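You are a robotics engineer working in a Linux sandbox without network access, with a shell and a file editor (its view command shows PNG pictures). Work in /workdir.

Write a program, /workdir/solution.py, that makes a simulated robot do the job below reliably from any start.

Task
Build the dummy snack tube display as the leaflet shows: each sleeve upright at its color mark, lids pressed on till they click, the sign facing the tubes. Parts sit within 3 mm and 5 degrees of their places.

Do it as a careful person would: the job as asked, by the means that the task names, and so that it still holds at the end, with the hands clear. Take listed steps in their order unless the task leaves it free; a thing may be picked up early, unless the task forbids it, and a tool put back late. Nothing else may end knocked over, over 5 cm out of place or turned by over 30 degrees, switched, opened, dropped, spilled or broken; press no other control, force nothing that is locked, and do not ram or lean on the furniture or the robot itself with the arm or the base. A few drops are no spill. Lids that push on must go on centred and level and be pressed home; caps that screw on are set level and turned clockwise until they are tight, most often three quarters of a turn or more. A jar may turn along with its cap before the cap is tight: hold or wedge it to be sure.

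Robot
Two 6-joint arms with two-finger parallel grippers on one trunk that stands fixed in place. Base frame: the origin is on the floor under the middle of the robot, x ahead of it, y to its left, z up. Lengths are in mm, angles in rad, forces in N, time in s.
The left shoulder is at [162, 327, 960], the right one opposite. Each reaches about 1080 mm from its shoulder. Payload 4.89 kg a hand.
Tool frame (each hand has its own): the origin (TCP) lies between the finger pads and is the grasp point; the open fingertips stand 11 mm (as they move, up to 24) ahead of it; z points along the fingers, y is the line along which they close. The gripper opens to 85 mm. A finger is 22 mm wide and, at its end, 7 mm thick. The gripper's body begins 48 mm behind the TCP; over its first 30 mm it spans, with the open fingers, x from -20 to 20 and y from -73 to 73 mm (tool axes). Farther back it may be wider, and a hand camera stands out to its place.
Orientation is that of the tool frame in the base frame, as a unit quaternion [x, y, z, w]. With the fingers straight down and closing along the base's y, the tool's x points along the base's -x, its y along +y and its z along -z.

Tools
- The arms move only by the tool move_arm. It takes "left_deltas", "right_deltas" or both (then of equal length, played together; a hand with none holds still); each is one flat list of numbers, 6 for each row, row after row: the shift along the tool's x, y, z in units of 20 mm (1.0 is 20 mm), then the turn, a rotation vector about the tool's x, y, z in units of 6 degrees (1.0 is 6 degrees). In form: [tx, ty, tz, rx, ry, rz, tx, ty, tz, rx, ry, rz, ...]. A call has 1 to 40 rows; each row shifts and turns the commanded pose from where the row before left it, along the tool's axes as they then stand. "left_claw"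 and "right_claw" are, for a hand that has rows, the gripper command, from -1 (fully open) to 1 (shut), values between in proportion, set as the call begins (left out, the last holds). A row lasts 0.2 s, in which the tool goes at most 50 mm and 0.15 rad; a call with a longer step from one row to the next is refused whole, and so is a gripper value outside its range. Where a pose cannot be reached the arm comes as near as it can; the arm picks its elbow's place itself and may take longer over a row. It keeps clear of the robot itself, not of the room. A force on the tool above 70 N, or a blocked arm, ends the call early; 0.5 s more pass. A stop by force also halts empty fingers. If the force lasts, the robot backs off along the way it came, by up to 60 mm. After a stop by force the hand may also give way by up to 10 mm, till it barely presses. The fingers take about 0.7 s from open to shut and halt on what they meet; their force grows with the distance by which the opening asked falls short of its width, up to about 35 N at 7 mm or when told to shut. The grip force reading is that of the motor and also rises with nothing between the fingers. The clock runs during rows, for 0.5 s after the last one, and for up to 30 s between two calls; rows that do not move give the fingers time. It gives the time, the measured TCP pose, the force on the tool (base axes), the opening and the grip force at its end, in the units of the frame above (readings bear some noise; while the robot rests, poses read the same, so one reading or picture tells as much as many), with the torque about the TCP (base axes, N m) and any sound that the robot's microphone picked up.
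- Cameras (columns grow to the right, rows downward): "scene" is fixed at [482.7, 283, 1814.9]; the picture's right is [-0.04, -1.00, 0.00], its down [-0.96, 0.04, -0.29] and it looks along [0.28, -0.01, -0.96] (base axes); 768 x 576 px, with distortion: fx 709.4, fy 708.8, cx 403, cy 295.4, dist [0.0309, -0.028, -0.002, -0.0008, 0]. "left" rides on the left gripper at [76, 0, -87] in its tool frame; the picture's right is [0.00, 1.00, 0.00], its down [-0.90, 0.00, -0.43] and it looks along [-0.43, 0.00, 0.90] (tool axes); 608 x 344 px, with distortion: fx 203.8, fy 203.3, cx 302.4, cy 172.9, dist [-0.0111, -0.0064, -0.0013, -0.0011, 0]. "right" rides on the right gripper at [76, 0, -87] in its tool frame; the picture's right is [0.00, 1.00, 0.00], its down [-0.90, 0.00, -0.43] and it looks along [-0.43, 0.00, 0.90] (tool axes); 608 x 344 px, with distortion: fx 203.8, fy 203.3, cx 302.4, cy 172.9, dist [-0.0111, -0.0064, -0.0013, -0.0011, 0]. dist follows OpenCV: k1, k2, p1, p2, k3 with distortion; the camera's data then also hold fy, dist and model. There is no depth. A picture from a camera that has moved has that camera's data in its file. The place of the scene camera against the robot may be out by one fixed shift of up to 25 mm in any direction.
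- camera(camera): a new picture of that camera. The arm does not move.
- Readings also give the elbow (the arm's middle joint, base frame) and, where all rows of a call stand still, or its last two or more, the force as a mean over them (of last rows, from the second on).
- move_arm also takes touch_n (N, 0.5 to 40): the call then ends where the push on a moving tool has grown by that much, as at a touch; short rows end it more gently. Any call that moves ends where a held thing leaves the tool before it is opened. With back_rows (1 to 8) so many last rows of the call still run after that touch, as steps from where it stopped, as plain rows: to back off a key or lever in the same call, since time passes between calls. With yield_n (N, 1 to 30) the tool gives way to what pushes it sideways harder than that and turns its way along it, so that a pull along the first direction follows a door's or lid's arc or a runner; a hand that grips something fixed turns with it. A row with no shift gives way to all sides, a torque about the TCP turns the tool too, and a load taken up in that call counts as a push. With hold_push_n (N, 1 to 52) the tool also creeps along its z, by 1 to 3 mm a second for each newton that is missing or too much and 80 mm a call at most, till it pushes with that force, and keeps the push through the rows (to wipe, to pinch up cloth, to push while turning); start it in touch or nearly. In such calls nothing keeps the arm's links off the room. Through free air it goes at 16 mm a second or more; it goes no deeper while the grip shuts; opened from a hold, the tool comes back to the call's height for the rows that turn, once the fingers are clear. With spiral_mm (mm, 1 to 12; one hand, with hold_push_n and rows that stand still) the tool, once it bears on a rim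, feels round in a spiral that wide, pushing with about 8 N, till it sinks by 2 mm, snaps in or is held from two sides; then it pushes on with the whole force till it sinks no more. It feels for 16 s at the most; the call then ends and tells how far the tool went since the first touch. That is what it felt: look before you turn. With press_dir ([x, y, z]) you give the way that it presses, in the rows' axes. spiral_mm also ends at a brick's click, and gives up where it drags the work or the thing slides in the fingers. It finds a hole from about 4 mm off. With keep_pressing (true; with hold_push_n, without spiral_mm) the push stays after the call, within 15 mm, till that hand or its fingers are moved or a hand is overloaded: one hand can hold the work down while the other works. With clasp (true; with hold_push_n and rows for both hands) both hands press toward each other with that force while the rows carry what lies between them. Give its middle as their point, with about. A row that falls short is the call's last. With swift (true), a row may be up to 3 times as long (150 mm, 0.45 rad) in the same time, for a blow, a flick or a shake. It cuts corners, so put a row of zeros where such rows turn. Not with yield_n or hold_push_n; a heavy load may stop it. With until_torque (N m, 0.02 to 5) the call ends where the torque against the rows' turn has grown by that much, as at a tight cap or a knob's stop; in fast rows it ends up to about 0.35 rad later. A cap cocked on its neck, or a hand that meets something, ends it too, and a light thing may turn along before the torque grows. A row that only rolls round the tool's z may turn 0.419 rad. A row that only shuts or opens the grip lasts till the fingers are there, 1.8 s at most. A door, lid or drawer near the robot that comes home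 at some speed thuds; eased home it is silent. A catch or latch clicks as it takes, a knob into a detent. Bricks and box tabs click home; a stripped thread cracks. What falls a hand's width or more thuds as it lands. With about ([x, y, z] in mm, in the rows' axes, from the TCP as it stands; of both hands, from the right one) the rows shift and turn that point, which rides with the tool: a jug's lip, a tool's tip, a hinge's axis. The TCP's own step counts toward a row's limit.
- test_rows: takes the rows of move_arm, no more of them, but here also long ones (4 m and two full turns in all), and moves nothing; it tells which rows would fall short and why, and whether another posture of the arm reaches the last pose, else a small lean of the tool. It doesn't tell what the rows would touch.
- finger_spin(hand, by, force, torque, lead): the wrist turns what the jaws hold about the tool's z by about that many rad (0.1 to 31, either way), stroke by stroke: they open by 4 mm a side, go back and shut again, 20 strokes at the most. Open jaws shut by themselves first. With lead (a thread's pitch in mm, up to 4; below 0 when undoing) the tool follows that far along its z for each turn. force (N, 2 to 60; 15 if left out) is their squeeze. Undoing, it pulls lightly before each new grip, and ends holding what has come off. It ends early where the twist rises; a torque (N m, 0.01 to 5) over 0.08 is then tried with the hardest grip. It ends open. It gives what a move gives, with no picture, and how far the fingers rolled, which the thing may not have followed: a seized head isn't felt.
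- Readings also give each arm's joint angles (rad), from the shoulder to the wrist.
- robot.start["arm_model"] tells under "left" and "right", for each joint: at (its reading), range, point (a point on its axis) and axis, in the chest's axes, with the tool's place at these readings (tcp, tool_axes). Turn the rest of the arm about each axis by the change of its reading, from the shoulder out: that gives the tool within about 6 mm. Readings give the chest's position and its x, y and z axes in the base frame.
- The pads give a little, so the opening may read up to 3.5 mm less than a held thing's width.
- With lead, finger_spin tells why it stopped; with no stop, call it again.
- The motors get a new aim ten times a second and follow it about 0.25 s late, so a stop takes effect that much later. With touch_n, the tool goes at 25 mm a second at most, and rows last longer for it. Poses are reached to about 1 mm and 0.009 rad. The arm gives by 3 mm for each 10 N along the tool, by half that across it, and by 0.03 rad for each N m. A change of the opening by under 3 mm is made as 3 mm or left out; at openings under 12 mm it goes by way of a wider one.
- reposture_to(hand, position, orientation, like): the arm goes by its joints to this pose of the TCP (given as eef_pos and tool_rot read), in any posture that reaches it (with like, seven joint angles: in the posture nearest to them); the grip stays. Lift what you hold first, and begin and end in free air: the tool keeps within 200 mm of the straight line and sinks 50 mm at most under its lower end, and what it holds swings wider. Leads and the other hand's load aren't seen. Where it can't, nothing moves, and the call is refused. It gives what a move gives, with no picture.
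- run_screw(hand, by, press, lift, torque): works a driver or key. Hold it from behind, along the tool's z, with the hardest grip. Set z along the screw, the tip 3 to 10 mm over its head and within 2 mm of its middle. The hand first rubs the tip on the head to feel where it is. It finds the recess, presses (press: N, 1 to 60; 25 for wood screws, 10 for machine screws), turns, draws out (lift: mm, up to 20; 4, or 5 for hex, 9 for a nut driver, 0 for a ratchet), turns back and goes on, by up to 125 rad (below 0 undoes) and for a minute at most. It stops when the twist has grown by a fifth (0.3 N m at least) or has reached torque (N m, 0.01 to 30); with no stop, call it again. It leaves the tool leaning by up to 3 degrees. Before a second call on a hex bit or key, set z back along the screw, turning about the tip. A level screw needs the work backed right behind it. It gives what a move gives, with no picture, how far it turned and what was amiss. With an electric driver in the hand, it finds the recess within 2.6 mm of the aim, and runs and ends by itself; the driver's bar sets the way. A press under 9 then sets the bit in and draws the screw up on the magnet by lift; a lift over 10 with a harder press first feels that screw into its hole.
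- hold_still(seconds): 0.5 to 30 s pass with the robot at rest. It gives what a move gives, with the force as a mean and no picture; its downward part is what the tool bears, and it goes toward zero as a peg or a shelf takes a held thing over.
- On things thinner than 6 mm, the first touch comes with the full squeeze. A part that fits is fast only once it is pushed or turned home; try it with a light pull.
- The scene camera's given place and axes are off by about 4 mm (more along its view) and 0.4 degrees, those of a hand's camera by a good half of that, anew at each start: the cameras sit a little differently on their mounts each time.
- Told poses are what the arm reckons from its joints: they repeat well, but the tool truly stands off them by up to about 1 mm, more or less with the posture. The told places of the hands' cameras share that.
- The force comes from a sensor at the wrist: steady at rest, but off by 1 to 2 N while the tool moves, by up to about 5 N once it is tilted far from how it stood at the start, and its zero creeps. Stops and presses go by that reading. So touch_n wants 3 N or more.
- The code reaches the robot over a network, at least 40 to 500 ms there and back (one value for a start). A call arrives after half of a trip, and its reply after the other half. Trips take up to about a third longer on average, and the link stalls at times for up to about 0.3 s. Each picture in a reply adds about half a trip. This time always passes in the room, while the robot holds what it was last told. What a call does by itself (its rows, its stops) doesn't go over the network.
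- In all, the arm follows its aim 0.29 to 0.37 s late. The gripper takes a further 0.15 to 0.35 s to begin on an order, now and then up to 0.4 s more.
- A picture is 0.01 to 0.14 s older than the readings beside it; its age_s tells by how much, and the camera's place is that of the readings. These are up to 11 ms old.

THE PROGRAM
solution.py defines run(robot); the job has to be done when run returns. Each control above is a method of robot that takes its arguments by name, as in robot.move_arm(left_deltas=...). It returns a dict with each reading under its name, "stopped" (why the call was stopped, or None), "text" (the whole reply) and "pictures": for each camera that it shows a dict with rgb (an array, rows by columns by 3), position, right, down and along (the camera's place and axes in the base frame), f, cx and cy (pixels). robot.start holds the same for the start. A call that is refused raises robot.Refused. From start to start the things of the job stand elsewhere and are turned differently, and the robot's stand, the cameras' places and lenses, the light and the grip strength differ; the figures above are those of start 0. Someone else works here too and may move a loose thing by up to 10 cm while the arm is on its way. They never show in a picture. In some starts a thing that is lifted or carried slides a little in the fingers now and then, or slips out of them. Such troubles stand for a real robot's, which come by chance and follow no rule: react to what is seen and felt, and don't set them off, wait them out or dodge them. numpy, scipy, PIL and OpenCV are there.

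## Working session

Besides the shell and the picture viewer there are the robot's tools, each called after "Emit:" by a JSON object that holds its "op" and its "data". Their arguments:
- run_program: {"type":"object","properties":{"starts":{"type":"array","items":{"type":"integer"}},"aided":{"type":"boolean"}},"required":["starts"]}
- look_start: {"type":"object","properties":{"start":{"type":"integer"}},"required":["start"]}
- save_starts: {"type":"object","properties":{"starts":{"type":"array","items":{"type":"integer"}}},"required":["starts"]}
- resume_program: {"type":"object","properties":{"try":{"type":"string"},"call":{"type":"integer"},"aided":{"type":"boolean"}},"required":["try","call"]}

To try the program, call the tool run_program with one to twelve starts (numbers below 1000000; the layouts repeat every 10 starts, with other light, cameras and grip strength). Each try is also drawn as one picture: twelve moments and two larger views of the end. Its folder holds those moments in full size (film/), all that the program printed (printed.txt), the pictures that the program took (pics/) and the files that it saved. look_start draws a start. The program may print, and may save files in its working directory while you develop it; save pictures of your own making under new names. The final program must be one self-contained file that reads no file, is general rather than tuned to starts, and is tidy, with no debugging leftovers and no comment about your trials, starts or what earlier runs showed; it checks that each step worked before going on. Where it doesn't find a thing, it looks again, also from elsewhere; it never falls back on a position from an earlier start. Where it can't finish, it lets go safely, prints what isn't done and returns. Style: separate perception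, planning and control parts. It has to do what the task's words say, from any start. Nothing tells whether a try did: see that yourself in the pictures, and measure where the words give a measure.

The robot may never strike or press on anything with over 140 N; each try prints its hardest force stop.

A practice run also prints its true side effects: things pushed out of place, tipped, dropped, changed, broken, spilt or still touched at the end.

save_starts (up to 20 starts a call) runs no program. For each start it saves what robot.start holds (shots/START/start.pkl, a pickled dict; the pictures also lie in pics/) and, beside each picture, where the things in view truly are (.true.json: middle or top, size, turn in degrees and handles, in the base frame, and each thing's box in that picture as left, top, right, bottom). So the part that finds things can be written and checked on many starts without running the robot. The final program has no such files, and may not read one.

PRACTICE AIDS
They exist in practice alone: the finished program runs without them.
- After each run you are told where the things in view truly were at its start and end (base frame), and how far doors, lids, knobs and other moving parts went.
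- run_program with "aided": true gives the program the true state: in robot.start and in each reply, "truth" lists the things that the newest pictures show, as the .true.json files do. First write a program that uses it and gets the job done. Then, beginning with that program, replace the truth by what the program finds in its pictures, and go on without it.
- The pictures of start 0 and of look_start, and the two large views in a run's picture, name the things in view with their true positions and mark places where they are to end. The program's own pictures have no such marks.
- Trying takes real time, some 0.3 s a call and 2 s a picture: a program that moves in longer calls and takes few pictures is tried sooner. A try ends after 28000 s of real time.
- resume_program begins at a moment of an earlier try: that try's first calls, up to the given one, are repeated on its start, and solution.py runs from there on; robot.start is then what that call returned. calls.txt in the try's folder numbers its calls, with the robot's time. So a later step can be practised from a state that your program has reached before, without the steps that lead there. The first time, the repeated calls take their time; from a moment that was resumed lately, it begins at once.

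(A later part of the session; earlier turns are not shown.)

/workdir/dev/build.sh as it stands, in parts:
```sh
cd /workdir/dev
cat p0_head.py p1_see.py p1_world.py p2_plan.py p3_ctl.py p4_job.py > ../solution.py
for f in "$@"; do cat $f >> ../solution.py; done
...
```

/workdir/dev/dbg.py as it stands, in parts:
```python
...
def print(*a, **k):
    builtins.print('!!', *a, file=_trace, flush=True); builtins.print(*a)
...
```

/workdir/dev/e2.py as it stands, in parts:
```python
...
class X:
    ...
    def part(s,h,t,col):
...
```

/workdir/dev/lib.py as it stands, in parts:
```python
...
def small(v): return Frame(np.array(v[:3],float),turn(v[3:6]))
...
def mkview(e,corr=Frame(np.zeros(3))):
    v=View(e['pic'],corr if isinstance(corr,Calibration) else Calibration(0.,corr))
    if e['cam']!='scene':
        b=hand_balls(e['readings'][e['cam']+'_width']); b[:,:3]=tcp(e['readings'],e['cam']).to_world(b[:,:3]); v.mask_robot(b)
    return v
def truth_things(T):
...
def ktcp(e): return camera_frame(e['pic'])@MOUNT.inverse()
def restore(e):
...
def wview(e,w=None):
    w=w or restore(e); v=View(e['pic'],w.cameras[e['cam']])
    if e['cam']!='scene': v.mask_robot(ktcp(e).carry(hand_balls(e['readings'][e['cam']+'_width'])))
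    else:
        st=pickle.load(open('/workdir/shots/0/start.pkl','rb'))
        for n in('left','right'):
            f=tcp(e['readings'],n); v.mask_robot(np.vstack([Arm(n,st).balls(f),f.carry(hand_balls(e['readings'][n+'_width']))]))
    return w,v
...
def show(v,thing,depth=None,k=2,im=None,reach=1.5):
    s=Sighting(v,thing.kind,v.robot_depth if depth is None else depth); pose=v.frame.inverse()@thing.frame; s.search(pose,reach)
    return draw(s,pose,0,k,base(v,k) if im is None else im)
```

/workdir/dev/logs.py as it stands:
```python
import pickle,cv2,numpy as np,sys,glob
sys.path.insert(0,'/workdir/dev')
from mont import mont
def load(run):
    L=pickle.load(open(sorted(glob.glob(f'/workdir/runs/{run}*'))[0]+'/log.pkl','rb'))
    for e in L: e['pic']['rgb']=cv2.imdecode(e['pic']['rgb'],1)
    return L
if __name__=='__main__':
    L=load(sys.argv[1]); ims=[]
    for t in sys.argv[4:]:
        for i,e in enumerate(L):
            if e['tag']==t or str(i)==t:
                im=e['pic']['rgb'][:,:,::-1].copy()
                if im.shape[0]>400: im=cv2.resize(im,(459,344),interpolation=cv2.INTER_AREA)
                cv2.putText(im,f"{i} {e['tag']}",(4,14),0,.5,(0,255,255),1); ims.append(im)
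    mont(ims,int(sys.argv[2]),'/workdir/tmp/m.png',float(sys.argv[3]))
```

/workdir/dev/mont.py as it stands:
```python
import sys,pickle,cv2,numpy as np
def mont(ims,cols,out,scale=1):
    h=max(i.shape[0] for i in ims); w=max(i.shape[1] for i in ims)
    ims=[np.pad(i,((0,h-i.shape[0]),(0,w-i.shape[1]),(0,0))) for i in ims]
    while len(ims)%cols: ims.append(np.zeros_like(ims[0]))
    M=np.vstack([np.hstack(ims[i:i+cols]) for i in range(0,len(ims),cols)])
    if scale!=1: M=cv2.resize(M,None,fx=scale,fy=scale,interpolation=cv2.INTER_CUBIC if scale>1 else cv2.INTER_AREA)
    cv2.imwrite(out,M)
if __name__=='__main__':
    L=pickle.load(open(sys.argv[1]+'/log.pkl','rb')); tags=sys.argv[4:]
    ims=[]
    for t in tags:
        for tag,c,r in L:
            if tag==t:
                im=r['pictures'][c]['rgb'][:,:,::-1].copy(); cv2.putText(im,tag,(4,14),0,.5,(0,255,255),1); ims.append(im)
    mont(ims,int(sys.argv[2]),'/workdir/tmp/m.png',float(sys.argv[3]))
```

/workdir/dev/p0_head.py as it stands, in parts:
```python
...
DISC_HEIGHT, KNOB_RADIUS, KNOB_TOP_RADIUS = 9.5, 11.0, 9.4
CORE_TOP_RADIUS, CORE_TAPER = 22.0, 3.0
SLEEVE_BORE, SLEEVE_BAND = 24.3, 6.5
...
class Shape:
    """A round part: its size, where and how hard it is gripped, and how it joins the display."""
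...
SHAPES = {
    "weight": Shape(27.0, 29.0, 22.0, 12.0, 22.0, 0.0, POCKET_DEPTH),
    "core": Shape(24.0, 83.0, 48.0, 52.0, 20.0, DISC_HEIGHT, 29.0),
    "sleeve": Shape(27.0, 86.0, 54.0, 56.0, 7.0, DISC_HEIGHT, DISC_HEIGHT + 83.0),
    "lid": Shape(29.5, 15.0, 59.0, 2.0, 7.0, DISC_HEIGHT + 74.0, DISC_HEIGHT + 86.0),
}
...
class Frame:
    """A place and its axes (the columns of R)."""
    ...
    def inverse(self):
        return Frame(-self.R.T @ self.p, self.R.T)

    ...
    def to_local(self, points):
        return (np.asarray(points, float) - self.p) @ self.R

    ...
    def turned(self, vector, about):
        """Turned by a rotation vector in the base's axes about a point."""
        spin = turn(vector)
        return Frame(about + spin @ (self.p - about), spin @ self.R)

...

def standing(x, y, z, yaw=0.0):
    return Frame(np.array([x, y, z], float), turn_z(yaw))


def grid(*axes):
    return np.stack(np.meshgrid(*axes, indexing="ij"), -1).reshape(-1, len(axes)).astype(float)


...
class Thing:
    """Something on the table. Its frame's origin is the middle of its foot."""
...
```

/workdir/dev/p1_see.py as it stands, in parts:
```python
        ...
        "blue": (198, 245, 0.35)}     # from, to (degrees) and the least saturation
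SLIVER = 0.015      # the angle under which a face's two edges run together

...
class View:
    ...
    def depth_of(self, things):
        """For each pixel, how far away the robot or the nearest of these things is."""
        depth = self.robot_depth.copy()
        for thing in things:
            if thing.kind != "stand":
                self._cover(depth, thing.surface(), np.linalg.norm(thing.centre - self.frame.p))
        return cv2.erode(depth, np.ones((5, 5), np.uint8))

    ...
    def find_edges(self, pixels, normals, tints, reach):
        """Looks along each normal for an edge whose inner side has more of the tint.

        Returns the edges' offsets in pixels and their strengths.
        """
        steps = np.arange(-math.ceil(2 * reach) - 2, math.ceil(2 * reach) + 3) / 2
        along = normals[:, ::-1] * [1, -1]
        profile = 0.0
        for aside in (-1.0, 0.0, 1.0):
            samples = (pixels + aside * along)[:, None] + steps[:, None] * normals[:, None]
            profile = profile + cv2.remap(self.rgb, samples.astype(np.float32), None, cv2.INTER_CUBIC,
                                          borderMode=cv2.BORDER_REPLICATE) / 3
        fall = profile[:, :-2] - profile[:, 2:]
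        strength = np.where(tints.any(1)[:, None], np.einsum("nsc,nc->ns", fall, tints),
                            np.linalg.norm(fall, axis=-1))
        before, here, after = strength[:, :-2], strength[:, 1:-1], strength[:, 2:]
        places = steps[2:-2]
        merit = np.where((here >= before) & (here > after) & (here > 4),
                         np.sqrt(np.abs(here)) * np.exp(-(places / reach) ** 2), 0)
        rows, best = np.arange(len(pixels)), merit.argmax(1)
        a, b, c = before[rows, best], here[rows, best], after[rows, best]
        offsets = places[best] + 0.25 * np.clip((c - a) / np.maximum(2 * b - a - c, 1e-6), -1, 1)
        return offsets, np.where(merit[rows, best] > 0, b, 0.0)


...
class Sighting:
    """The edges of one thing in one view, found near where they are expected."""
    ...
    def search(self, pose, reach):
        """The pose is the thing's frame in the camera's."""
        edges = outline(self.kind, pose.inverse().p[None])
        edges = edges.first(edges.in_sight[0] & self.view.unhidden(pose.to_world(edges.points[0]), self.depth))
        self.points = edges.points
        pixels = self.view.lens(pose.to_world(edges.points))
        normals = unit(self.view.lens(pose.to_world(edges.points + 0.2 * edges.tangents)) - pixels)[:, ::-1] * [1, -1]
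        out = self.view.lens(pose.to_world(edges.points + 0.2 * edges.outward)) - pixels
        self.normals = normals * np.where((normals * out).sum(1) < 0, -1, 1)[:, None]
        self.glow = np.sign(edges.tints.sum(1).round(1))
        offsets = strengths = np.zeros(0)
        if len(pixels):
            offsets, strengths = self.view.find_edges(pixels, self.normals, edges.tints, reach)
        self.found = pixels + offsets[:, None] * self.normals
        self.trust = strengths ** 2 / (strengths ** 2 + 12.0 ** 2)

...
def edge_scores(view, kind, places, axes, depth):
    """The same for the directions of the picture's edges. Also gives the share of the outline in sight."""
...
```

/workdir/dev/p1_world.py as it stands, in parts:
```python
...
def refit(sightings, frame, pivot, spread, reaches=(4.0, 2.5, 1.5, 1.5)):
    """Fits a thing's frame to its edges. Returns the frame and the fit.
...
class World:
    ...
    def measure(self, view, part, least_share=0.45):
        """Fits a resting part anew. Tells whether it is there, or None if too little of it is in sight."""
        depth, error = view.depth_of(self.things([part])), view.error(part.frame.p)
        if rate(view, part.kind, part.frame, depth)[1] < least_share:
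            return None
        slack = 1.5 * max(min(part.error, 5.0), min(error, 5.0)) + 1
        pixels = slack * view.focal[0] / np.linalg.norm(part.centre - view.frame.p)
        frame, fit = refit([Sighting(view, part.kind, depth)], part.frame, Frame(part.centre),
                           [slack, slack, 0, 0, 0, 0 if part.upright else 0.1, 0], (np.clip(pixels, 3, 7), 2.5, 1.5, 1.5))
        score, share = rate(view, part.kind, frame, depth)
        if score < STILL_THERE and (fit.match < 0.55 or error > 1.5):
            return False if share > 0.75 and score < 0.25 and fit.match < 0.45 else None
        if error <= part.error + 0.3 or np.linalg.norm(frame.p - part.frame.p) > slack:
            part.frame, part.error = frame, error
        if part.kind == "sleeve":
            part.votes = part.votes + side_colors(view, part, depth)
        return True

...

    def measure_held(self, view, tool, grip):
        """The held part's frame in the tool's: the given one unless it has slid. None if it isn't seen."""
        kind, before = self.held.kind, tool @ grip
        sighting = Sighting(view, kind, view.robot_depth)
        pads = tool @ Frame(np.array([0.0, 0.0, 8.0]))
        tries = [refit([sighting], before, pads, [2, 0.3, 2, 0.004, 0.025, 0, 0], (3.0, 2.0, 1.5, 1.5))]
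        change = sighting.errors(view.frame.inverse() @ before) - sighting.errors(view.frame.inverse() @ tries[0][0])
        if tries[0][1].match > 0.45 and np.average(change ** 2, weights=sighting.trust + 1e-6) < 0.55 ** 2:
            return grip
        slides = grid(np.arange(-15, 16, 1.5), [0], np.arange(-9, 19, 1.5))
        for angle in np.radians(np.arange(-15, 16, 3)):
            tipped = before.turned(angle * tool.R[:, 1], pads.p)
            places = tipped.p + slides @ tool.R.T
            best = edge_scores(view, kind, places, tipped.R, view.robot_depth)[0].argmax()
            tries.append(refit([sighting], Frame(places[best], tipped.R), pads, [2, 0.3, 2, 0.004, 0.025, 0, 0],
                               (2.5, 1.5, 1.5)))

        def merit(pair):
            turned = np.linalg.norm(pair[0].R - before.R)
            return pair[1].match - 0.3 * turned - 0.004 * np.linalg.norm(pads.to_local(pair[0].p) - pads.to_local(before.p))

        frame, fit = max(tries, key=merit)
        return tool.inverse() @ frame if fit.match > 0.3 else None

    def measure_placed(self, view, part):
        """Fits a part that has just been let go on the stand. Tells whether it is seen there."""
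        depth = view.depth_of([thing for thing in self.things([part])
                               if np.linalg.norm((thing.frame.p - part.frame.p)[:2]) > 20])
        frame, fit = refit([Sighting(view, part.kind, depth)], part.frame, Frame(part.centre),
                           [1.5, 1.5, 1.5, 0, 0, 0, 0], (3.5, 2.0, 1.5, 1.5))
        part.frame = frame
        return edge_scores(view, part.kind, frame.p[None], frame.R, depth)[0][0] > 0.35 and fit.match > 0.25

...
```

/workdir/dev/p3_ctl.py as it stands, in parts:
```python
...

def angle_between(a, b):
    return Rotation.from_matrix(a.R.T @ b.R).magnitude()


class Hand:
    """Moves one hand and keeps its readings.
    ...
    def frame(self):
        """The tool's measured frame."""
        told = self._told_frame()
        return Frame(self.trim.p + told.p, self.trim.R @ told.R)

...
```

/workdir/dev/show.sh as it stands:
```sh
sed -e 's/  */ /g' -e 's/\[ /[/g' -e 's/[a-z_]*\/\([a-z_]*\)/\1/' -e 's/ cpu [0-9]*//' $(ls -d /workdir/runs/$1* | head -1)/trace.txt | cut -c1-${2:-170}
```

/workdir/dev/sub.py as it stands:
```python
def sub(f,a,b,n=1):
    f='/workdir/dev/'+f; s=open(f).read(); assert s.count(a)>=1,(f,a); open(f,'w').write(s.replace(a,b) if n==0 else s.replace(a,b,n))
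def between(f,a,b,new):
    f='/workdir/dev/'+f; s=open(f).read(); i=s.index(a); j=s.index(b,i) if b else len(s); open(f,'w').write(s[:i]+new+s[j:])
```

```bash
cd /workdir/dev; python3 - <<'E'
from sub import *
f='p1_see.py'
sub(f,'''        Returns the edges' offsets in pixels and their strengths.''','''        Returns the edges' offsets in pixels, their strengths and how much brighter their inner sides are.''')
sub(f,'''        return offsets, np.where(merit[rows, best] > 0, b, 0.0)''','''        return offsets, np.where(merit[rows, best] > 0, b, 0.0), fall[rows, best + 1].mean(-1)''')
sub(f,'''        self.glow = np.sign(edges.tints.sum(1).round(1))
        offsets = strengths = np.zeros(0)
        if len(pixels):
            offsets, strengths = self.view.find_edges(pixels, self.normals, edges.tints, reach)
''','''        offsets = strengths = brighter = np.zeros(0)
        if len(pixels):
            offsets, strengths, brighter = self.view.find_edges(pixels, self.normals, edges.tints, reach)
        self.glow = np.tanh(brighter / GL)
''')
sub(f,'SLIVER = ','GL = 30.\nSLIVER = ')
E
cat > t_held.py <<'E'
exec(open('/workdir/dev/lib.py').read())
C=pickle.load(open('/workdir/tmp/cal.pkl','rb'))
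P=[]
for run in C:
    L=load(run); corr=small(C[run][0]); tz=740+C[run][1]
    for i,e in enumerate(L):
        kind=e['tag'][5:]
        if not e['tag'].startswith('grip_') or i+2>=len(L) or L[i+2]['tag']!='over_'+kind: continue
        T=truth_things(e['truth']); h=ktcp(e)
        t=min([t for t in T if t.kind==kind],key=lambda t:np.linalg.norm(t.frame.p[:2]-h.p[:2]))
        if np.linalg.norm(t.frame.p[:2]-h.p[:2])>20 or t.tilt>1 or L[i+2]['readings'][e['cam']+'_width']<SHAPES[kind].grip_width-8: continue
        T2=[q for q in truth_things(L[i+2]['truth']) if q.kind==kind]; h2=ktcp(L[i+2])
        if not T2: continue
        t2=min(T2,key=lambda t:np.linalg.norm(t.frame.p-h2.p))
        if np.linalg.norm(h2.to_local(t2.frame.p)-h.to_local(t.frame.p))>2.2: print('slid',run,kind,h2.to_local(t2.frame.p)-h.to_local(t.frame.p),t2.tilt); continue
        P.append((kind,standing(*t.frame.p[:2],tz),e,L[i+2],corr))
def trial(glow,gamma=1):
  for kind in SHAPES:
    R=[]
    for k,F,e,e2,corr in P:
        if k!=kind: continue
        v,v2=mkview(e,corr),mkview(e2,corr)
        if gamma!=1:
            for x in(v,v2): x.rgb=(255*(x.rgb/255)**gamma).astype(np.float32)
        F,f=refit([Sighting(v,kind,v.depth_of([]))],F,F,[2,2,0,0,0,0,glow],(4,2.5,1.5,1.5))
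        G=ktcp(e).inverse()@F; K=ktcp(e2); pads=K@Frame(np.array([0,0,8.]))
        F2,f2=refit([Sighting(v2,kind,v2.depth_of([]))],K@G,pads,[2,.3,2,.004,.025,0,glow],(3.,2.,1.5,1.5))
        R.append(np.r_[(K.inverse()@F2).p-G.p,np.degrees(Rotation.from_matrix((K.inverse()@F2).R@G.R.T).as_rotvec()[1]),G.p[1],f2.match,f2.values[-1],f.values[-1]])
    R=np.array(R); print(f' {kind:7}n{len(R)} mean',R.mean(0),'sd',R.std(0),'max',np.abs(R[:,:4]).max(0),'minmatch',R[:,5].min().round(2))
for glow,gl,gamma in((1e-4,30,1),(.4,30,1),(.4,60,1),(.4,10,1),(.4,30,1.6),(1e-4,30,2.2)):
    GL=gl; print(glow,gl,gamma); trial(glow,gamma)
E
python3 t_held.py
```

```text
slid 008_start15 lid [-4.1   0.47  1.13] 1
slid 008_start18 core [ 3.41  1.18 -0.23] 0
slid 008_start18 sleeve [1.01 3.07 0.34] 0
slid 008_start19 lid [-1.45 -1.19 -5.66] 10
0.0001 30 1
 weight n21 mean [-0.07 -0.   -0.03  0.34  0.09  0.79  0.    0.  ] sd [0.25 0.04 0.3  0.22 0.09 0.07 0.   0.  ] max [0.84 0.09 0.78 0.71] minmatch 0.6
 core   n23 mean [-0.32 -0.02  1.06  0.29  0.09  0.56  0.   -0.  ] sd [0.18 0.06 0.34 0.1  0.15 0.07 0.   0.  ] max [0.67 0.12 1.83 0.54] minmatch 0.37
 sleeve n22 mean [ 0.04  0.01 -0.03  0.01  0.14  0.68 -0.   -0.  ] sd [0.41 0.08 0.35 0.19 0.24 0.09 0.   0.  ] max [1.09 0.14 0.87 0.6 ] minmatch 0.51
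 lid    n21 mean [-0.64 -0.03  0.85 -0.48  0.14  0.71  0.   -0.  ] sd [0.21 0.06 0.24 0.22 0.13 0.07 0.   0.  ] max [1.09 0.19 1.25 0.82] minmatch 0.55
0.4 30 1
 weight n21 mean [ 0.09 -0.   -0.14  0.31  0.1   0.79  0.09  0.19] sd [0.25 0.03 0.3  0.21 0.1  0.07 0.06 0.1 ] max [0.68 0.08 0.72 0.72] minmatch 0.59
 core   n23 mean [-0.37 -0.03  1.05  0.29  0.08  0.56  0.13 -0.07] sd [0.18 0.06 0.32 0.09 0.16 0.07 0.06 0.09] max [0.66 0.16 1.8  0.51] minmatch 0.38
 sleeve n22 mean [ 0.06 -0.   -0.02  0.02  0.13  0.67 -0.03 -0.08] sd [0.36 0.08 0.37 0.17 0.22 0.09 0.13 0.13] max [1.05 0.2  0.89 0.37] minmatch 0.52
 lid    n21 mean [-0.65 -0.01  0.86 -0.48  0.11  0.71  0.02 -0.12] sd [0.19 0.05 0.24 0.22 0.11 0.07 0.05 0.13] max [1.01 0.1  1.32 0.81] minmatch 0.57
0.4 60 1
 weight n21 mean [ 0.04 -0.   -0.1   0.33  0.1   0.79  0.08  0.18] sd [0.25 0.03 0.3  0.21 0.1  0.07 0.05 0.09] max [0.73 0.09 0.75 0.72] minmatch 0.6
 core   n23 mean [-0.34 -0.03  1.05  0.29  0.09  0.56  0.12 -0.04] sd [0.18 0.06 0.33 0.1  0.15 0.07 0.04 0.07] max [0.64 0.15 1.81 0.52] minmatch 0.37
 sleeve n22 mean [ 0.04 -0.   -0.01  0.01  0.14  0.67 -0.04 -0.09] sd [0.4  0.08 0.36 0.2  0.23 0.09 0.13 0.12] max [1.05 0.18 0.84 0.59] minmatch 0.5
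 lid    n21 mean [-0.63 -0.01  0.85 -0.48  0.11  0.71  0.01 -0.12] sd [0.19 0.04 0.25 0.23 0.1  0.07 0.05 0.14] max [0.97 0.12 1.34 0.83] minmatch 0.56
0.4 10 1
 weight n21 mean [ 0.1  -0.   -0.15  0.31  0.09  0.79  0.08  0.17] sd [0.25 0.03 0.28 0.22 0.09 0.07 0.06 0.09] max [0.55 0.08 0.72 0.71] minmatch 0.61
 core   n23 mean [-0.44 -0.03  1.06  0.31  0.08  0.56  0.11 -0.13] sd [0.19 0.06 0.3  0.1  0.16 0.07 0.06 0.11] max [0.71 0.14 1.77 0.52] minmatch 0.37
 sleeve n22 mean [ 0.11 -0.01 -0.07  0.02  0.13  0.68 -0.01 -0.06] sd [0.34 0.08 0.36 0.14 0.23 0.09 0.14 0.11] max [1.11 0.2  0.83 0.31] minmatch 0.52
 lid    n21 mean [-0.67 -0.01  0.89 -0.48  0.11  0.71  0.03 -0.13] sd [0.2  0.04 0.25 0.21 0.11 0.07 0.06 0.11] max [1.05 0.12 1.33 0.81] minmatch 0.57
0.4 30 1.6
 weight n21 mean [ 0.2  -0.   -0.24  0.34  0.1   0.8   0.02  0.08] sd [0.24 0.03 0.28 0.21 0.1  0.08 0.05 0.1 ] max [0.51 0.07 0.79 0.77] minmatch 0.57
 core   n23 mean [-0.08 -0.03  0.72  0.26  0.09  0.56 -0.17 -0.23] sd [0.21 0.07 0.32 0.09 0.14 0.1  0.07 0.14] max [0.5  0.19 1.55 0.47] minmatch 0.28
 sleeve n22 mean [ 0.01 -0.01 -0.07 -0.05  0.14  0.67 -0.18 -0.28] sd [0.32 0.08 0.31 0.14 0.22 0.09 0.11 0.11] max [0.9  0.17 0.73 0.48] minmatch 0.48
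 lid    n21 mean [-0.59 -0.02  0.73 -0.47  0.11  0.76 -0.15 -0.31] sd [0.18 0.05 0.29 0.22 0.1  0.07 0.05 0.13] max [1.03 0.11 1.46 0.72] minmatch 0.6
0.0001 30 2.2
 weight n21 mean [ 0.36  0.   -0.39  0.34  0.1   0.79 -0.   -0.  ] sd [0.22 0.03 0.29 0.22 0.1  0.08 0.   0.  ] max [0.61 0.05 0.86 0.81] minmatch 0.53
 core   n23 mean [ 0.08 -0.07  0.64  0.25  0.12  0.49 -0.   -0.  ] sd [0.29 0.12 0.48 0.19 0.15 0.12 0.   0.  ] max [0.75 0.31 1.39 0.68] minmatch 0.21
 sleeve n22 mean [ 0.18  0.02 -0.32 -0.05  0.11  0.6  -0.   -0.  ] sd [0.47 0.13 0.27 0.21 0.29 0.08 0.   0.  ] max [1.26 0.27 0.77 0.76] minmatch 0.42
 lid    n21 mean [-0.73 -0.    0.97 -0.41  0.11  0.73 -0.   -0.  ] sd [0.33 0.16 0.42 0.38 0.27 0.11 0.   0.  ] max [1.61 0.35 2.   0.98] minmatch 0.4
```

```bash
cd /workdir/dev; python3 - <<'E'
s=open('t_held.py').read()
s=s[:s.index('for glow,gl,gamma')].replace("def trial(glow,gamma=1):\n  for kind in SHAPES:","def trial(glow,gamma=1,kinds=SHAPES):\n  for kind in kinds:")
open('t_held.py','w').write(s)
E
cat > ../tmp/q.py <<'E'
exec(open('/workdir/dev/t_held.py').read())
import dataclasses
for r,h,rt,tp in((24,82,22,3),(23.7,82,22,3),(24,82,21.5,3),(24,82,22.5,3),(24,82,22,2.5),(24,82,22,3.5),(24,81.5,22,3)):
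    SHAPES['core']=dataclasses.replace(SHAPES['core'],radius=r,height=h); CORE_TOP_RADIUS=rt; CORE_TAPER=tp; print(r,h,rt,tp,end=''); trial(.3,kinds=['core'])
for r,h in((29.5,14),(29.2,14),(29.2,15),(29,14.5),(29.5,13.5)):
    SHAPES['lid']=dataclasses.replace(SHAPES['lid'],radius=r,height=h); print(r,h,end=''); trial(.3,kinds=['lid'])
E
python3 ../tmp/q.py | cut -c1-170; python3 -c "
import json
for t in json.load(open('/workdir/shots/0/pics/000_scene.true.json'))['things']: print(t)" | awk '!s[$2 $3]++' | cut -c1-260
```

```text
slid 008_start15 lid [-4.1   0.47  1.13] 1
slid 008_start18 core [ 3.41  1.18 -0.23] 0
slid 008_start18 sleeve [1.01 3.07 0.34] 0
slid 008_start19 lid [-1.45 -1.19 -5.66] 10
24 82 22 3 core   n23 mean [ 0.51 -0.05  0.11  0.44  0.11  0.56  0.12  0.12] sd [0.3  0.06 0.34 0.13 0.14 0.07 0.04 0.09] max [1.   0.16 0.95 0.63] minmatch 0.37
23.7 82 22 3 core   n23 mean [ 0.83 -0.09 -0.41  0.38  0.15  0.56  0.07  0.21] sd [0.3  0.11 0.39 0.14 0.17 0.07 0.04 0.12] max [1.28 0.35 1.37 0.6 ] minmatch 0.37
24 82 21.5 3 core   n23 mean [ 0.79 -0.04 -0.55  0.3   0.1   0.56  0.14  0.22] sd [0.3  0.06 0.33 0.11 0.13 0.07 0.05 0.1 ] max [1.24 0.16 1.1  0.56] minmatch 0.38
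24 82 22.5 3 core   n23 mean [-0.03 -0.04  0.68  0.55  0.09  0.56  0.09  0.06] sd [0.21 0.07 0.41 0.16 0.16 0.07 0.05 0.06] max [0.62 0.16 1.63 0.74] minmatch 0.36
24 82 22 2.5 core   n23 mean [ 0.34 -0.04 -0.04  0.23  0.11  0.56  0.13  0.15] sd [0.26 0.04 0.34 0.09 0.14 0.07 0.05 0.09] max [0.7  0.11 0.77 0.51] minmatch 0.37
24 82 22 3.5 core   n23 mean [ 0.54 -0.05  0.23  0.64  0.1   0.56  0.1   0.11] sd [0.32 0.07 0.37 0.19 0.13 0.07 0.04 0.1 ] max [1.22 0.18 1.07 0.86] minmatch 0.37
24 81.5 22 3 core   n23 mean [ 0.99 -0.07 -0.37  0.5   0.13  0.56  0.13  0.2 ] sd [0.39 0.09 0.36 0.15 0.15 0.07 0.05 0.11] max [1.47 0.32 0.99 0.71] minmatch 0.37
29.5 14 lid    n21 mean [ 0.22  0.   -0.35 -0.28  0.09  0.71  0.1   0.3 ] sd [0.2  0.05 0.26 0.16 0.09 0.07 0.05 0.08] max [0.52 0.13 0.87 0.59] minmatch 0.57
29.2 14 lid    n21 mean [ 0.6   0.02 -1.16 -0.37  0.06  0.71  0.11  0.34] sd [0.18 0.1  0.28 0.16 0.13 0.07 0.05 0.15] max [0.97 0.21 1.67 0.67] minmatch 0.58
29.2 15 lid    n21 mean [-0.08 -0.01  0.06 -0.58  0.12  0.71  0.03  0.22] sd [0.2  0.06 0.26 0.23 0.11 0.07 0.04 0.1 ] max [0.44 0.13 0.62 0.92] minmatch 0.55
29 14.5 lid    n21 mean [ 0.57  0.01 -1.09 -0.56  0.09  0.72  0.07  0.41] sd [0.21 0.1  0.26 0.15 0.14 0.07 0.04 0.16] max [1.27 0.28 1.66 0.88] minmatch 0.59
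29.5 13.5 lid    n21 mean [ 0.6   0.02 -0.95 -0.22  0.05  0.71  0.12  0.4 ] sd [0.19 0.07 0.28 0.21 0.11 0.07 0.06 0.11] max [0.91 0.13 1.38 0.75] minmatch 0.57
{'name': 'display stand', 'centre': [809.0, 293.0, 751.0], 'size': [270.0, 120.0, 23.0], 'yaw': -88.0, 'tilt': 0, 'foot_top_z': [740.0, 763.0], 'box': [297, 246, 473, 335]}
{'name': 'ballast weight', 'centre': [704.0, 99.0, 754.0], 'size': [54.0, 54.0, 29.0], 'yaw': -179.0, 'tilt': 0, 'foot_top_z': [740.0, 769.0], 'box': [493, 333, 528, 368]}
{'name': 'wooden core', 'centre': [752.0, 489.0, 781.0], 'size': [48.0, 48.0, 83.0], 'yaw': -59.0, 'tilt': 0, 'foot_top_z': [740.0, 823.0], 'box': [236, 305, 278, 347]}
{'name': 'green sleeve', 'centre': [754.0, 579.0, 783.0], 'size': [54.0, 54.0, 86.0], 'yaw': 65.0, 'tilt': 0, 'foot_top_z': [740.0, 826.0], 'box': [171, 302, 222, 350]}
{'name': 'pink sleeve', 'centre': [843.0, 582.0, 783.0], 'size': [54.0, 54.0, 86.0], 'yaw': 11.0, 'tilt': 0, 'foot_top_z': [740.0, 826.0], 'box': [171, 245, 222, 296]}
{'name': 'blue sleeve', 'centre': [668.0, 620.0, 783.0], 'size': [54.0, 54.0, 86.0], 'yaw': -111.0, 'tilt': 0, 'foot_top_z': [740.0, 826.0], 'box': [138, 360, 194, 406]}
{'name': 'display sign', 'centre': [830.0, -108.0, 835.0], 'size': [200.0, 3.0, 180.0], 'yaw': -162.0, 'tilt': 2, 'foot_top_z': [745.0, 925.0], 'box': [603, 164, 709, 325]}
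{'name': 'tube lid', 'centre': [673.0, -7.0, 747.0], 'size': [59.0, 59.0, 15.0], 'yaw': 149.0, 'tilt': 0, 'foot_top_z': [740.0, 755.0], 'box': [561, 347, 601, 386]}
{'name': 'sign rest', 'centre': [829.0, -105.0, 750.0], 'size': [56.0, 120.0, 21.0], 'yaw': -72.0, 'tilt': 0, 'foot_top_z': [740.0, 761.0], 'box': [598, 234, 648, 309]}
```

```bash
cd /workdir/dev; python3 - <<'E'
from sub import *
sub('p1_see.py','GL = 30.\n','')
sub('p1_see.py','brighter / GL','brighter / 30')
f='p0_head.py'
sub(f,'CORE_TOP_RADIUS, CORE_TAPER = 22.0, 3.0','CORE_TOP_RADIUS, CORE_TAPER = 21.8, 2.5')
sub(f,'Shape(24.0, 83.0,','Shape(24.0, 82.5,')
sub(f,'DISC_HEIGHT + 83.0','DISC_HEIGHT + 82.5')
sub(f,'Shape(29.5, 15.0,','Shape(29.35, 14.5,')
f='p1_world.py'
between(f,'    def measure_held(','    def measure_placed','''    def measure_held(self, view, tool, grip):
        """The held part's frame in the tool's: the given one unless it has slid. None if it isn't seen."""
        kind, before, depth = self.held.kind, tool @ grip, view.depth_of([])
        pads = tool @ Frame(np.array([0.0, 0.0, 8.0]))

        def fitted(frame, reach):
            return refit([Sighting(view, kind, depth)], frame, pads, [2, 0.3, 2, 0.004, 0.025, 0, 0.3],
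                         (reach, 2.0, 1.5, 1.5))

        def merit(pair):
            return (pair[1].match - 0.3 * np.linalg.norm(pair[0].R - before.R)
                    - 0.004 * np.linalg.norm(pair[0].p - before.p))

        tries = [fitted(before, 3.0)]
        slides = grid(np.arange(-15, 16, 1.5), [0], np.arange(-9, 19, 1.5))
        for angle in np.radians(np.arange(-15, 16, 3)) if tries[0][1].match < 0.55 else ():
            tipped = before.turned(angle * tool.R[:, 1], pads.p)
            places = tipped.p + slides @ tool.R.T
            tries.append(fitted(Frame(places[edge_scores(view, kind, places, tipped.R, depth)[0].argmax()], tipped.R), 2.5))
        frame, fit = max(tries, key=merit)
        if fit.match < 0.28:
            return None
        same = np.linalg.norm(frame.p - before.p) < 1.3 and angle_between(frame, before) < 0.02
        return grip if same else tool.inverse() @ frame

''')
sub(f,'''0 if part.upright else 0.1, 0], (np''','''0 if part.upright else 0.1, 0.3], (np''')
sub(f,'[1.5, 1.5, 1.5, 0, 0, 0, 0]','[1.5, 1.5, 1.5, 0, 0, 0, 0.3]')
sub('p3_ctl.py','''def angle_between(a, b):
    return Rotation.from_matrix(a.R.T @ b.R).magnitude()


''','')
sub('p0_head.py','''def standing(''','''def angle_between(a, b):
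    return Rotation.from_matrix(a.R.T @ b.R).magnitude()


def standing(''')
E
cat > ../tmp/q.py <<'E'
exec(open('/workdir/dev/t_held.py').read())
trial(.3)
E
python3 ../tmp/q.py | cut -c1-170 | tail -4; sh build.sh dbg.py
```

```text
 weight n21 mean [ 0.05 -0.   -0.11  0.32  0.1   0.79  0.06  0.14] sd [0.25 0.03 0.3  0.21 0.1  0.07 0.04 0.07] max [0.73 0.08 0.74 0.72] minmatch 0.6
 core   n23 mean [ 0.   -0.05  0.18  0.11  0.11  0.56  0.13  0.07] sd [0.22 0.04 0.32 0.09 0.14 0.07 0.04 0.08] max [0.57 0.12 0.9  0.42] minmatch 0.38
 sleeve n22 mean [ 0.04 -0.   -0.02  0.01  0.13  0.67 -0.03 -0.07] sd [0.39 0.08 0.36 0.19 0.23 0.09 0.1  0.1 ] max [1.   0.18 0.87 0.55] minmatch 0.53
 lid    n21 mean [ 0.08 -0.01 -0.15 -0.44  0.1   0.71  0.06  0.27] sd [0.18 0.05 0.24 0.16 0.1  0.07 0.04 0.09] max [0.47 0.15 0.72 0.78] minmatch 0.58
```

Emit:
{"op": "run_program", "data": {"starts": [20,21], "aided": true}}

```text
start 20: the program ran to its end; ended at 1093 s after 517 calls; force stops 0; side effects: none; picture: runs/012_start20/film.png
truly, at the start (base frame, mm): display stand middle [809.0, 293.0, 751.0], turned -88.0 degrees; ballast weight middle [704.0, 99.0, 754.0], turned -179.0 degrees; wooden core middle [752.0, 489.0, 781.0], turned -59.0 degrees; green sleeve middle [754.0, 579.0, 783.0], turned 65.0 degrees; ballast weight middle [944.0, 350.0, 754.0], turned -56.0 degrees; wooden core middle [664.0, 391.0, 781.0], turned 46.0 degrees; pink sleeve middle [843.0, 582.0, 783.0], turned 11.0 degrees; ballast weight middle [680.0, 253.0, 754.0], turned 141.0 degrees; wooden core middle [870.0, 480.0, 781.0], turned 95.0 degrees; blue sleeve middle [668.0, 620.0, 783.0], turned -111.0 degrees; display sign middle [830.0, -108.0, 835.0],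 turned -162.0 degrees; tube lid middle [673.0, -7.0, 747.0], turned 149.0 degrees; tube lid middle [857.0, 92.0, 747.0], turned 74.0 degrees; tube lid middle [975.0, 64.0, 747.0], turned 166.0 degrees; sign rest middle [829.0, -105.0, 750.0], turned -72.0 degrees
truly, at the end (base frame, mm): display stand middle [809.0, 293.0, 751.0], turned -88.0 degrees; ballast weight middle [798.0, 206.0, 772.0], turned 180.0 degrees; wooden core middle [798.0, 206.0, 808.0], turned -56.0 degrees; green sleeve middle [792.0, 379.0, 810.0], turned 51.0 degrees; ballast weight middle [792.0, 380.0, 772.0], turned -57.0 degrees; wooden core middle [792.0, 379.0, 808.0], turned 41.0 degrees; pink sleeve middle [796.0, 291.0, 810.0], turned 71.0 degrees; ballast weight middle [796.0, 292.0, 772.0], turned 141.0 degrees; wooden core middle [796.0, 292.0, 808.0], turned 94.0 degrees; blue sleeve middle [798.0, 206.0, 810.0], turned -111.0 degrees; display sign middle [830.0, -108.0, 835.0], turned -162.0 degrees; tube lid middle [673.0, -7.0, 747.0], turned 149.0 degrees; tube lid middle [857.0, 92.0, 747.0], turned 74.0 degrees; tube lid middle [975.0, 64.0, 747.0], turned 166.0 degrees
sleeve 2: the sleeve doesn't go home
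sleeve 3: no sleeve can be taken
sleeve 3: no sleeve can be taken
sleeve 3: no sleeve can be taken
sleeve 3: no sleeve can be taken
t=1093 cpu=54 pics=229

start 21: the program ran to its end; ended at 273 s after 121 calls; force stops 0; side effects: none; picture: runs/012_start21/film.png
truly, at the start (base frame, mm): display stand middle [766.0, 323.0, 751.0], turned 139.0 degrees; ballast weight middle [652.0, 117.0, 754.0], turned -93.0 degrees; wooden core middle [744.0, 671.0, 781.0], turned 74.0 degrees; green sleeve middle [775.0, 570.0, 783.0], turned 13.0 degrees; ballast weight middle [967.0, 257.0, 754.0], turned 4.0 degrees; wooden core middle [856.0, 672.0, 781.0], turned 107.0 degrees; pink sleeve middle [954.0, 567.0, 783.0], turned 56.0 degrees; ballast weight middle [981.0, 132.0, 754.0], turned 146.0 degrees; wooden core middle [981.0, 396.0, 781.0], turned 44.0 degrees; blue sleeve middle [690.0, 515.0, 783.0], turned 151.0 degrees; display sign middle [877.0, -129.0, 835.0], turned -172.0 degrees; tube lid middle [745.0, -54.0, 747.0], turned 19.0 degrees; tube lid middle [800.0, 105.0, 747.0], turned -21.0 degrees; tube lid middle [882.0, 6.0, 747.0], turned -92.0 degrees; mold panel middle [818.0, -443.0, 773.0], turned 0.0 degrees; mold panel middle [818.0, -479.0, 773.0], turned 0.0 degrees
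truly, at the end (base frame, mm): display stand middle [766.0, 323.0, 751.0], turned 139.0 degrees; ballast weight middle [841.0, 277.0, 772.0], turned -93.0 degrees; wooden core middle [710.0, 391.0, 808.0], turned 74.0 degrees; green sleeve middle [775.0, 570.0, 783.0], turned 13.0 degrees; ballast weight middle [776.0, 334.0, 772.0], turned 4.0 degrees; wooden core middle [841.0, 277.0, 808.0], turned 121.0 degrees; pink sleeve middle [954.0, 567.0, 783.0], turned 56.0 degrees; ballast weight middle [709.0, 391.0, 772.0], turned 146.0 degrees; wooden core middle [776.0, 333.0, 808.0], turned 43.0 degrees; blue sleeve middle [690.0, 515.0, 783.0], turned 151.0 degrees; display sign middle [877.0, -129.0, 835.0], turned -172.0 degrees; tube lid middle [745.0, -54.0, 747.0], turned 19.0 degrees; tube lid middle [800.0, 105.0, 747.0], turned -21.0 degrees; tube lid middle [882.0, 6.0, 747.0], turned -92.0 degrees
core 3: the core is not seen in the fingers
core 3: the core is not where it was
core 3: the core is not where it was
core 3: the core is not where it was
t=273 cpu=26 pics=51
```

```bash
cd /workdir/dev; sh show.sh 012_start20 | awk '/== sleeve/{n++} n>=2' | grep -v '#' | sed -n '1p;9,34p'; echo; sh show.sh 012_start21 | awk '/== core/{n++} n>=3' | sed -n 12,19p
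cat > ../tmp/q.py <<'E'
exec(open('/workdir/dev/lib.py').read())
ims=[]
L=load('012_start21')
for i in(42,43):
    w,v=wview(L[i]); w0=restore(L[43]); grip=ktcp(L[42]).inverse()@w0.held.frame; t=Thing('core',ktcp(L[i])@grip); ims.append(show(v,t,k=4)[450:1200,900:1550])
mont(ims,2,'/workdir/tmp/m.png',.8)
E
python3 ../tmp/q.py
```

```text
== sleeve green [753.9 579. 783.3] lean [130. -0.] to 110 cost 2
 measure_held same err[-0. 0.3 0.6] tilt 0
 measure_stand True [808.8 292.7 740.3] -87.93 err[-0.2 -0.3 0.8] tilt 0
 . 285.6 line_up l n3 p[792.2 380.7 930.6] e[0.5 0.4 -0.5] r[-2 -1 2] F[-1. 0.3 0.2] w52.0 
 measure_held same err[-0.1 0.6 0.5] tilt 0
 measure_stand True [808.8 292.9 740.2] -87.93 err[-0.2 -0.1 0.7] tilt 0
 . 288.0 insert l n20 touch=5 p[791.9 380.3 924.2] e[0.3 -0.2 83.3] r[-1 -1 2] F[-0.9 0. 1.3] w52.0 TOUCH 
 . 289.8 insert l n4 p[791.6 380.4 931.3] e[-0.3 0.1 -0.1] r[-1 -1 2] F[-0.4 0.3 -0.5] w52.0 
 measure_held same err[-0.6 0.2 0.1] tilt 0
 measure_stand True [808.6 292.6 740.2] -87.91 err[-0.4 -0.4 0.7] tilt 0
 . 292.2 insert l n21 touch=5 p[791.7 380.4 924.2] e[0.2 0.2 83.2] r[-1 0 2] F[-0.5 0. 1.4] w52.0 TOUCH 
 . 294.1 insert l n4 p[791.6 380.2 931.2] e[-0.1 -0.2 -0.3] r[-1 0 2] F[-0.6 0. -0.1] w52.0 
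 measure_held same err[-0.7 0.2 0.2] tilt 0
 measure_stand True [808.6 292.6 740.3] -87.91 err[-0.4 -0.4 0.8] tilt 0
 . 296.4 line_up l n3 p[792.8 380. 931.4] e[-0.1 -0.3 0.4] r[-1 0 2] F[-0.8 0. -0.2] w52.0 
 measure_held same err[0.1 0.2 -0. ] tilt 0
 measure_stand True [809. 292.7 740.2] -87.91 err[0. -0.3 0.7] tilt 0
 . 298.8 insert l n21 touch=5 p[792.6 380.1 924.3] e[-0.6 -0.2 83.4] r[-1 -1 1] F[-1.2 -0.1 1.1] w52.0 TOUCH 
 . 300.6 insert l n4 p[793.4 380.8 931.5] e[0.8 0.7 0.1] r[-1 -1 1] F[-0.5 0.3 -0.4] w52.0 
 measure_held same err[0.1 0.7 0.1] tilt 0
 measure_stand True [808.9 292.8 740.2] -87.92 err[-0.1 -0.2 0.7] tilt 0
 . 303.0 line_up l n3 p[792.7 381.5 931.1] e[0.2 -0.2 0.1] r[-1 -1 1] F[-0.6 0.4 -0.4] w52.0 
 measure_held same err[-0.7 0.5 -0.1] tilt 0
 measure_stand True [808.7 292.9 740.2] -87.90 err[-0.3 -0.1 0.7] tilt 0
 . 305.4 insert l n21 touch=5 p[791.9 381.1 924.1] e[-0.4 -0.6 83.2] r[-1 0 1] F[-0.7 -0.2 1.3] w52.0 TOUCH 
 . 307.2 insert l n4 p[792.3 381.8 931.3] e[0.4 0.7 -0.1] r[-1 0 1] F[-0.6 0. -0.3] w52.0 
 measure_held same err[-0.7 0.6 -0. ] tilt 0

 # 43 left line_up
 measure_held NONE
!! core 3: the core is not seen in the fingers
 . 225.2 recover l n3 open=61 p[842. 277.3 869.6] e[0. -0.1 -0.4] r[6 -1 -1] F[0.3 0.5 0. ] w61.6 
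 . 227.4 back_off l n6 p[841.7 277.3 929.8] e[-0.3 -0.1 -0.2] r[8 -2 -1] F[-0.3 0.8 -0.5] w61.6 
 # 44 left recover
 . 233.5 park l n23 open=85 p[372.7 634.1 1100.2] e[-1. -0.4 0.3] r[3 4 -4] F[0.4 0. 0. ] w85.3 
 # 45 scene search
```

View /workdir/tmp/m.png

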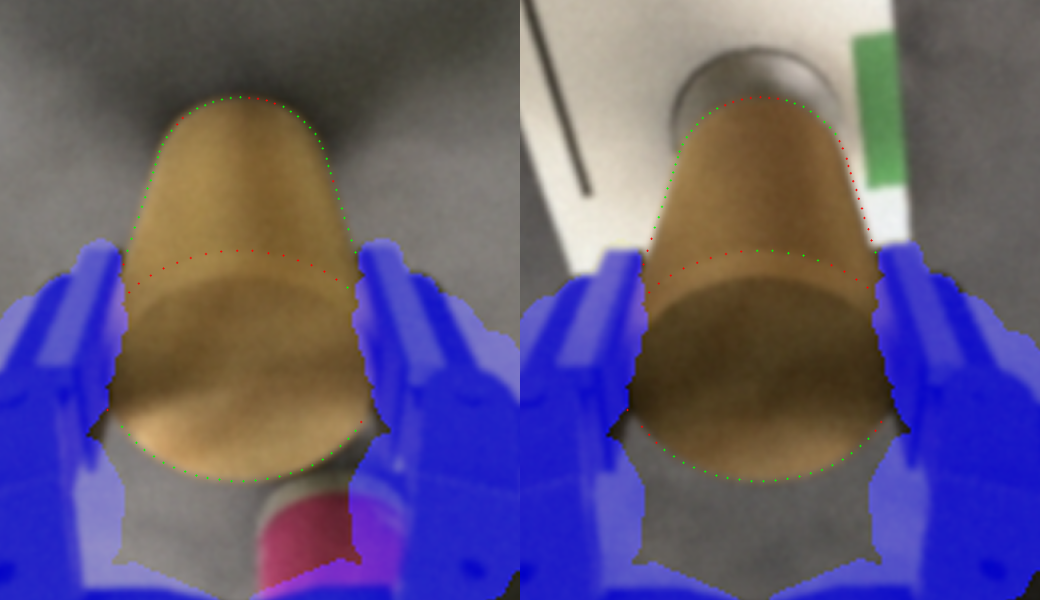

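```bash
cd /workdir/dev; sh show.sh 012_start20 | grep -E '== sleeve|insert l n2[01]|!!' | cut -c1-130 | awk '{print $3,$7,$8,$9,$13,$14,$15,$16,$17,$18,$19,$20,$21}' | head -24; for r in 1 3 4 7 12 15 18 19; do sh show.sh 008_start$r 200| awk '/== sleeve/{s=1} /== lid/{s=0} s&&/touch_n: 5/{printf "%s %s | ", $(NF-2),$(NF-1)} s&&/above seat/{printf "%.0f ; ",$3}'; echo; done
```

```text
pink lean [20. -0.] 3        
insert p[796. 291.5 845.2] r[2 1 -2] F[-0.3 0. 1. ] w53.1 TOUCH
green lean [130. -0.] 2        
insert p[791.9 380.3 924.2] r[-1 -1 2] F[-0.9 0. 1.3] w52.0 TOUCH 
insert p[791.7 380.4 924.2] r[-1 0 2] F[-0.5 0. 1.4] w52.0 TOUCH 
insert p[792.6 380.1 924.3] r[-1 -1 1] F[-1.2 -0.1 1.1] w52.0 TOUCH 
insert p[791.9 381.1 924.1] r[-1 0 1] F[-0.7 -0.2 1.3] w52.0 TOUCH 
insert p[791.3 381.3 923.8] ] r[-1 -1 0] F[0.4 -0.2 0.9] w52.0 TOUCH
insert p[791.3 380.7 924.2] r[0 -3 0] F[0. 0.1 0.8] w52.0 TOUCH 
insert p[791.6 379.5 924. 83. ] r[0 0 1] F[-0.2 0.6 1. ]
insert p[792.4 379.1 924.2] r[0 0 0] F[-0.9 0. 0.9] w52.0 TOUCH 
insert p[793.9 380.1 923.8] r[-2 4 0] F[-1.5 -0.7 1.6] w52.0 TOUCH 
insert p[793.8 381.7 923.1] r[-6 2 -1] F[-0.7 0.3 1. ] w52.0 TOUCH
insert p[791.9 382.2 923.8] r[-2 -4 -1] F[-1.1 0.4 0.7] w52.0 TOUCH 
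insert p[790.8 382. 923.4] r[0 -10 -1] F[-0.2 0.6 0.6] w52.0 TOUCH 
insert p[789.6 380.7 927.1] r[2 3 0] F[-1. 0.2 0.5] w52.0 TOUCH 
insert p[789.8 377.3 926.8] r[-1 -1 0] F[-0.2 0.1 0.3] w52.0 TOUCH 
insert p[792.4 377.3 923.5] r[0 -4 0] F[-0.2 -0.1 1.1] w52.0 TOUCH 
insert p[793.8 378.7 923.1] r[3 5 0] F[-0.7 -0.3 0.8] w52.0 TOUCH 
2: go home          
blue lean [90. -0.] 0        
insert p[799.9 204.4 919.9] r[0 1 0] F[0. 0.3 -1.5] w52.5 TOUCH 
insert p[800.1 204.5 915.4] r[2 -1 0] F[-0.3 0.1 -0.6] w52.5 TOUCH 
insert p[800.7 204.8 915.6] r[1 0 0] F[-0.8 -0.2 -1.1] w52.5 TOUCH 
-1 ; 20 ; 0 ; 0 ; 0 ; 
80 ; 0 ; 0 ; 2 ; 0 ; 
22 ; 0 ; 0 ; -2 ; 
0 ; 1 ; -2 ; 
1 ; 1 ; -0 ; 
-0 ; 1 ; 2 ; 
-0 ; -0 ; 2 ; 
82 ; 0 ; 0 ; 80 ; 0 ; 0 ; 73 ; 0 ; 0 ; 
```

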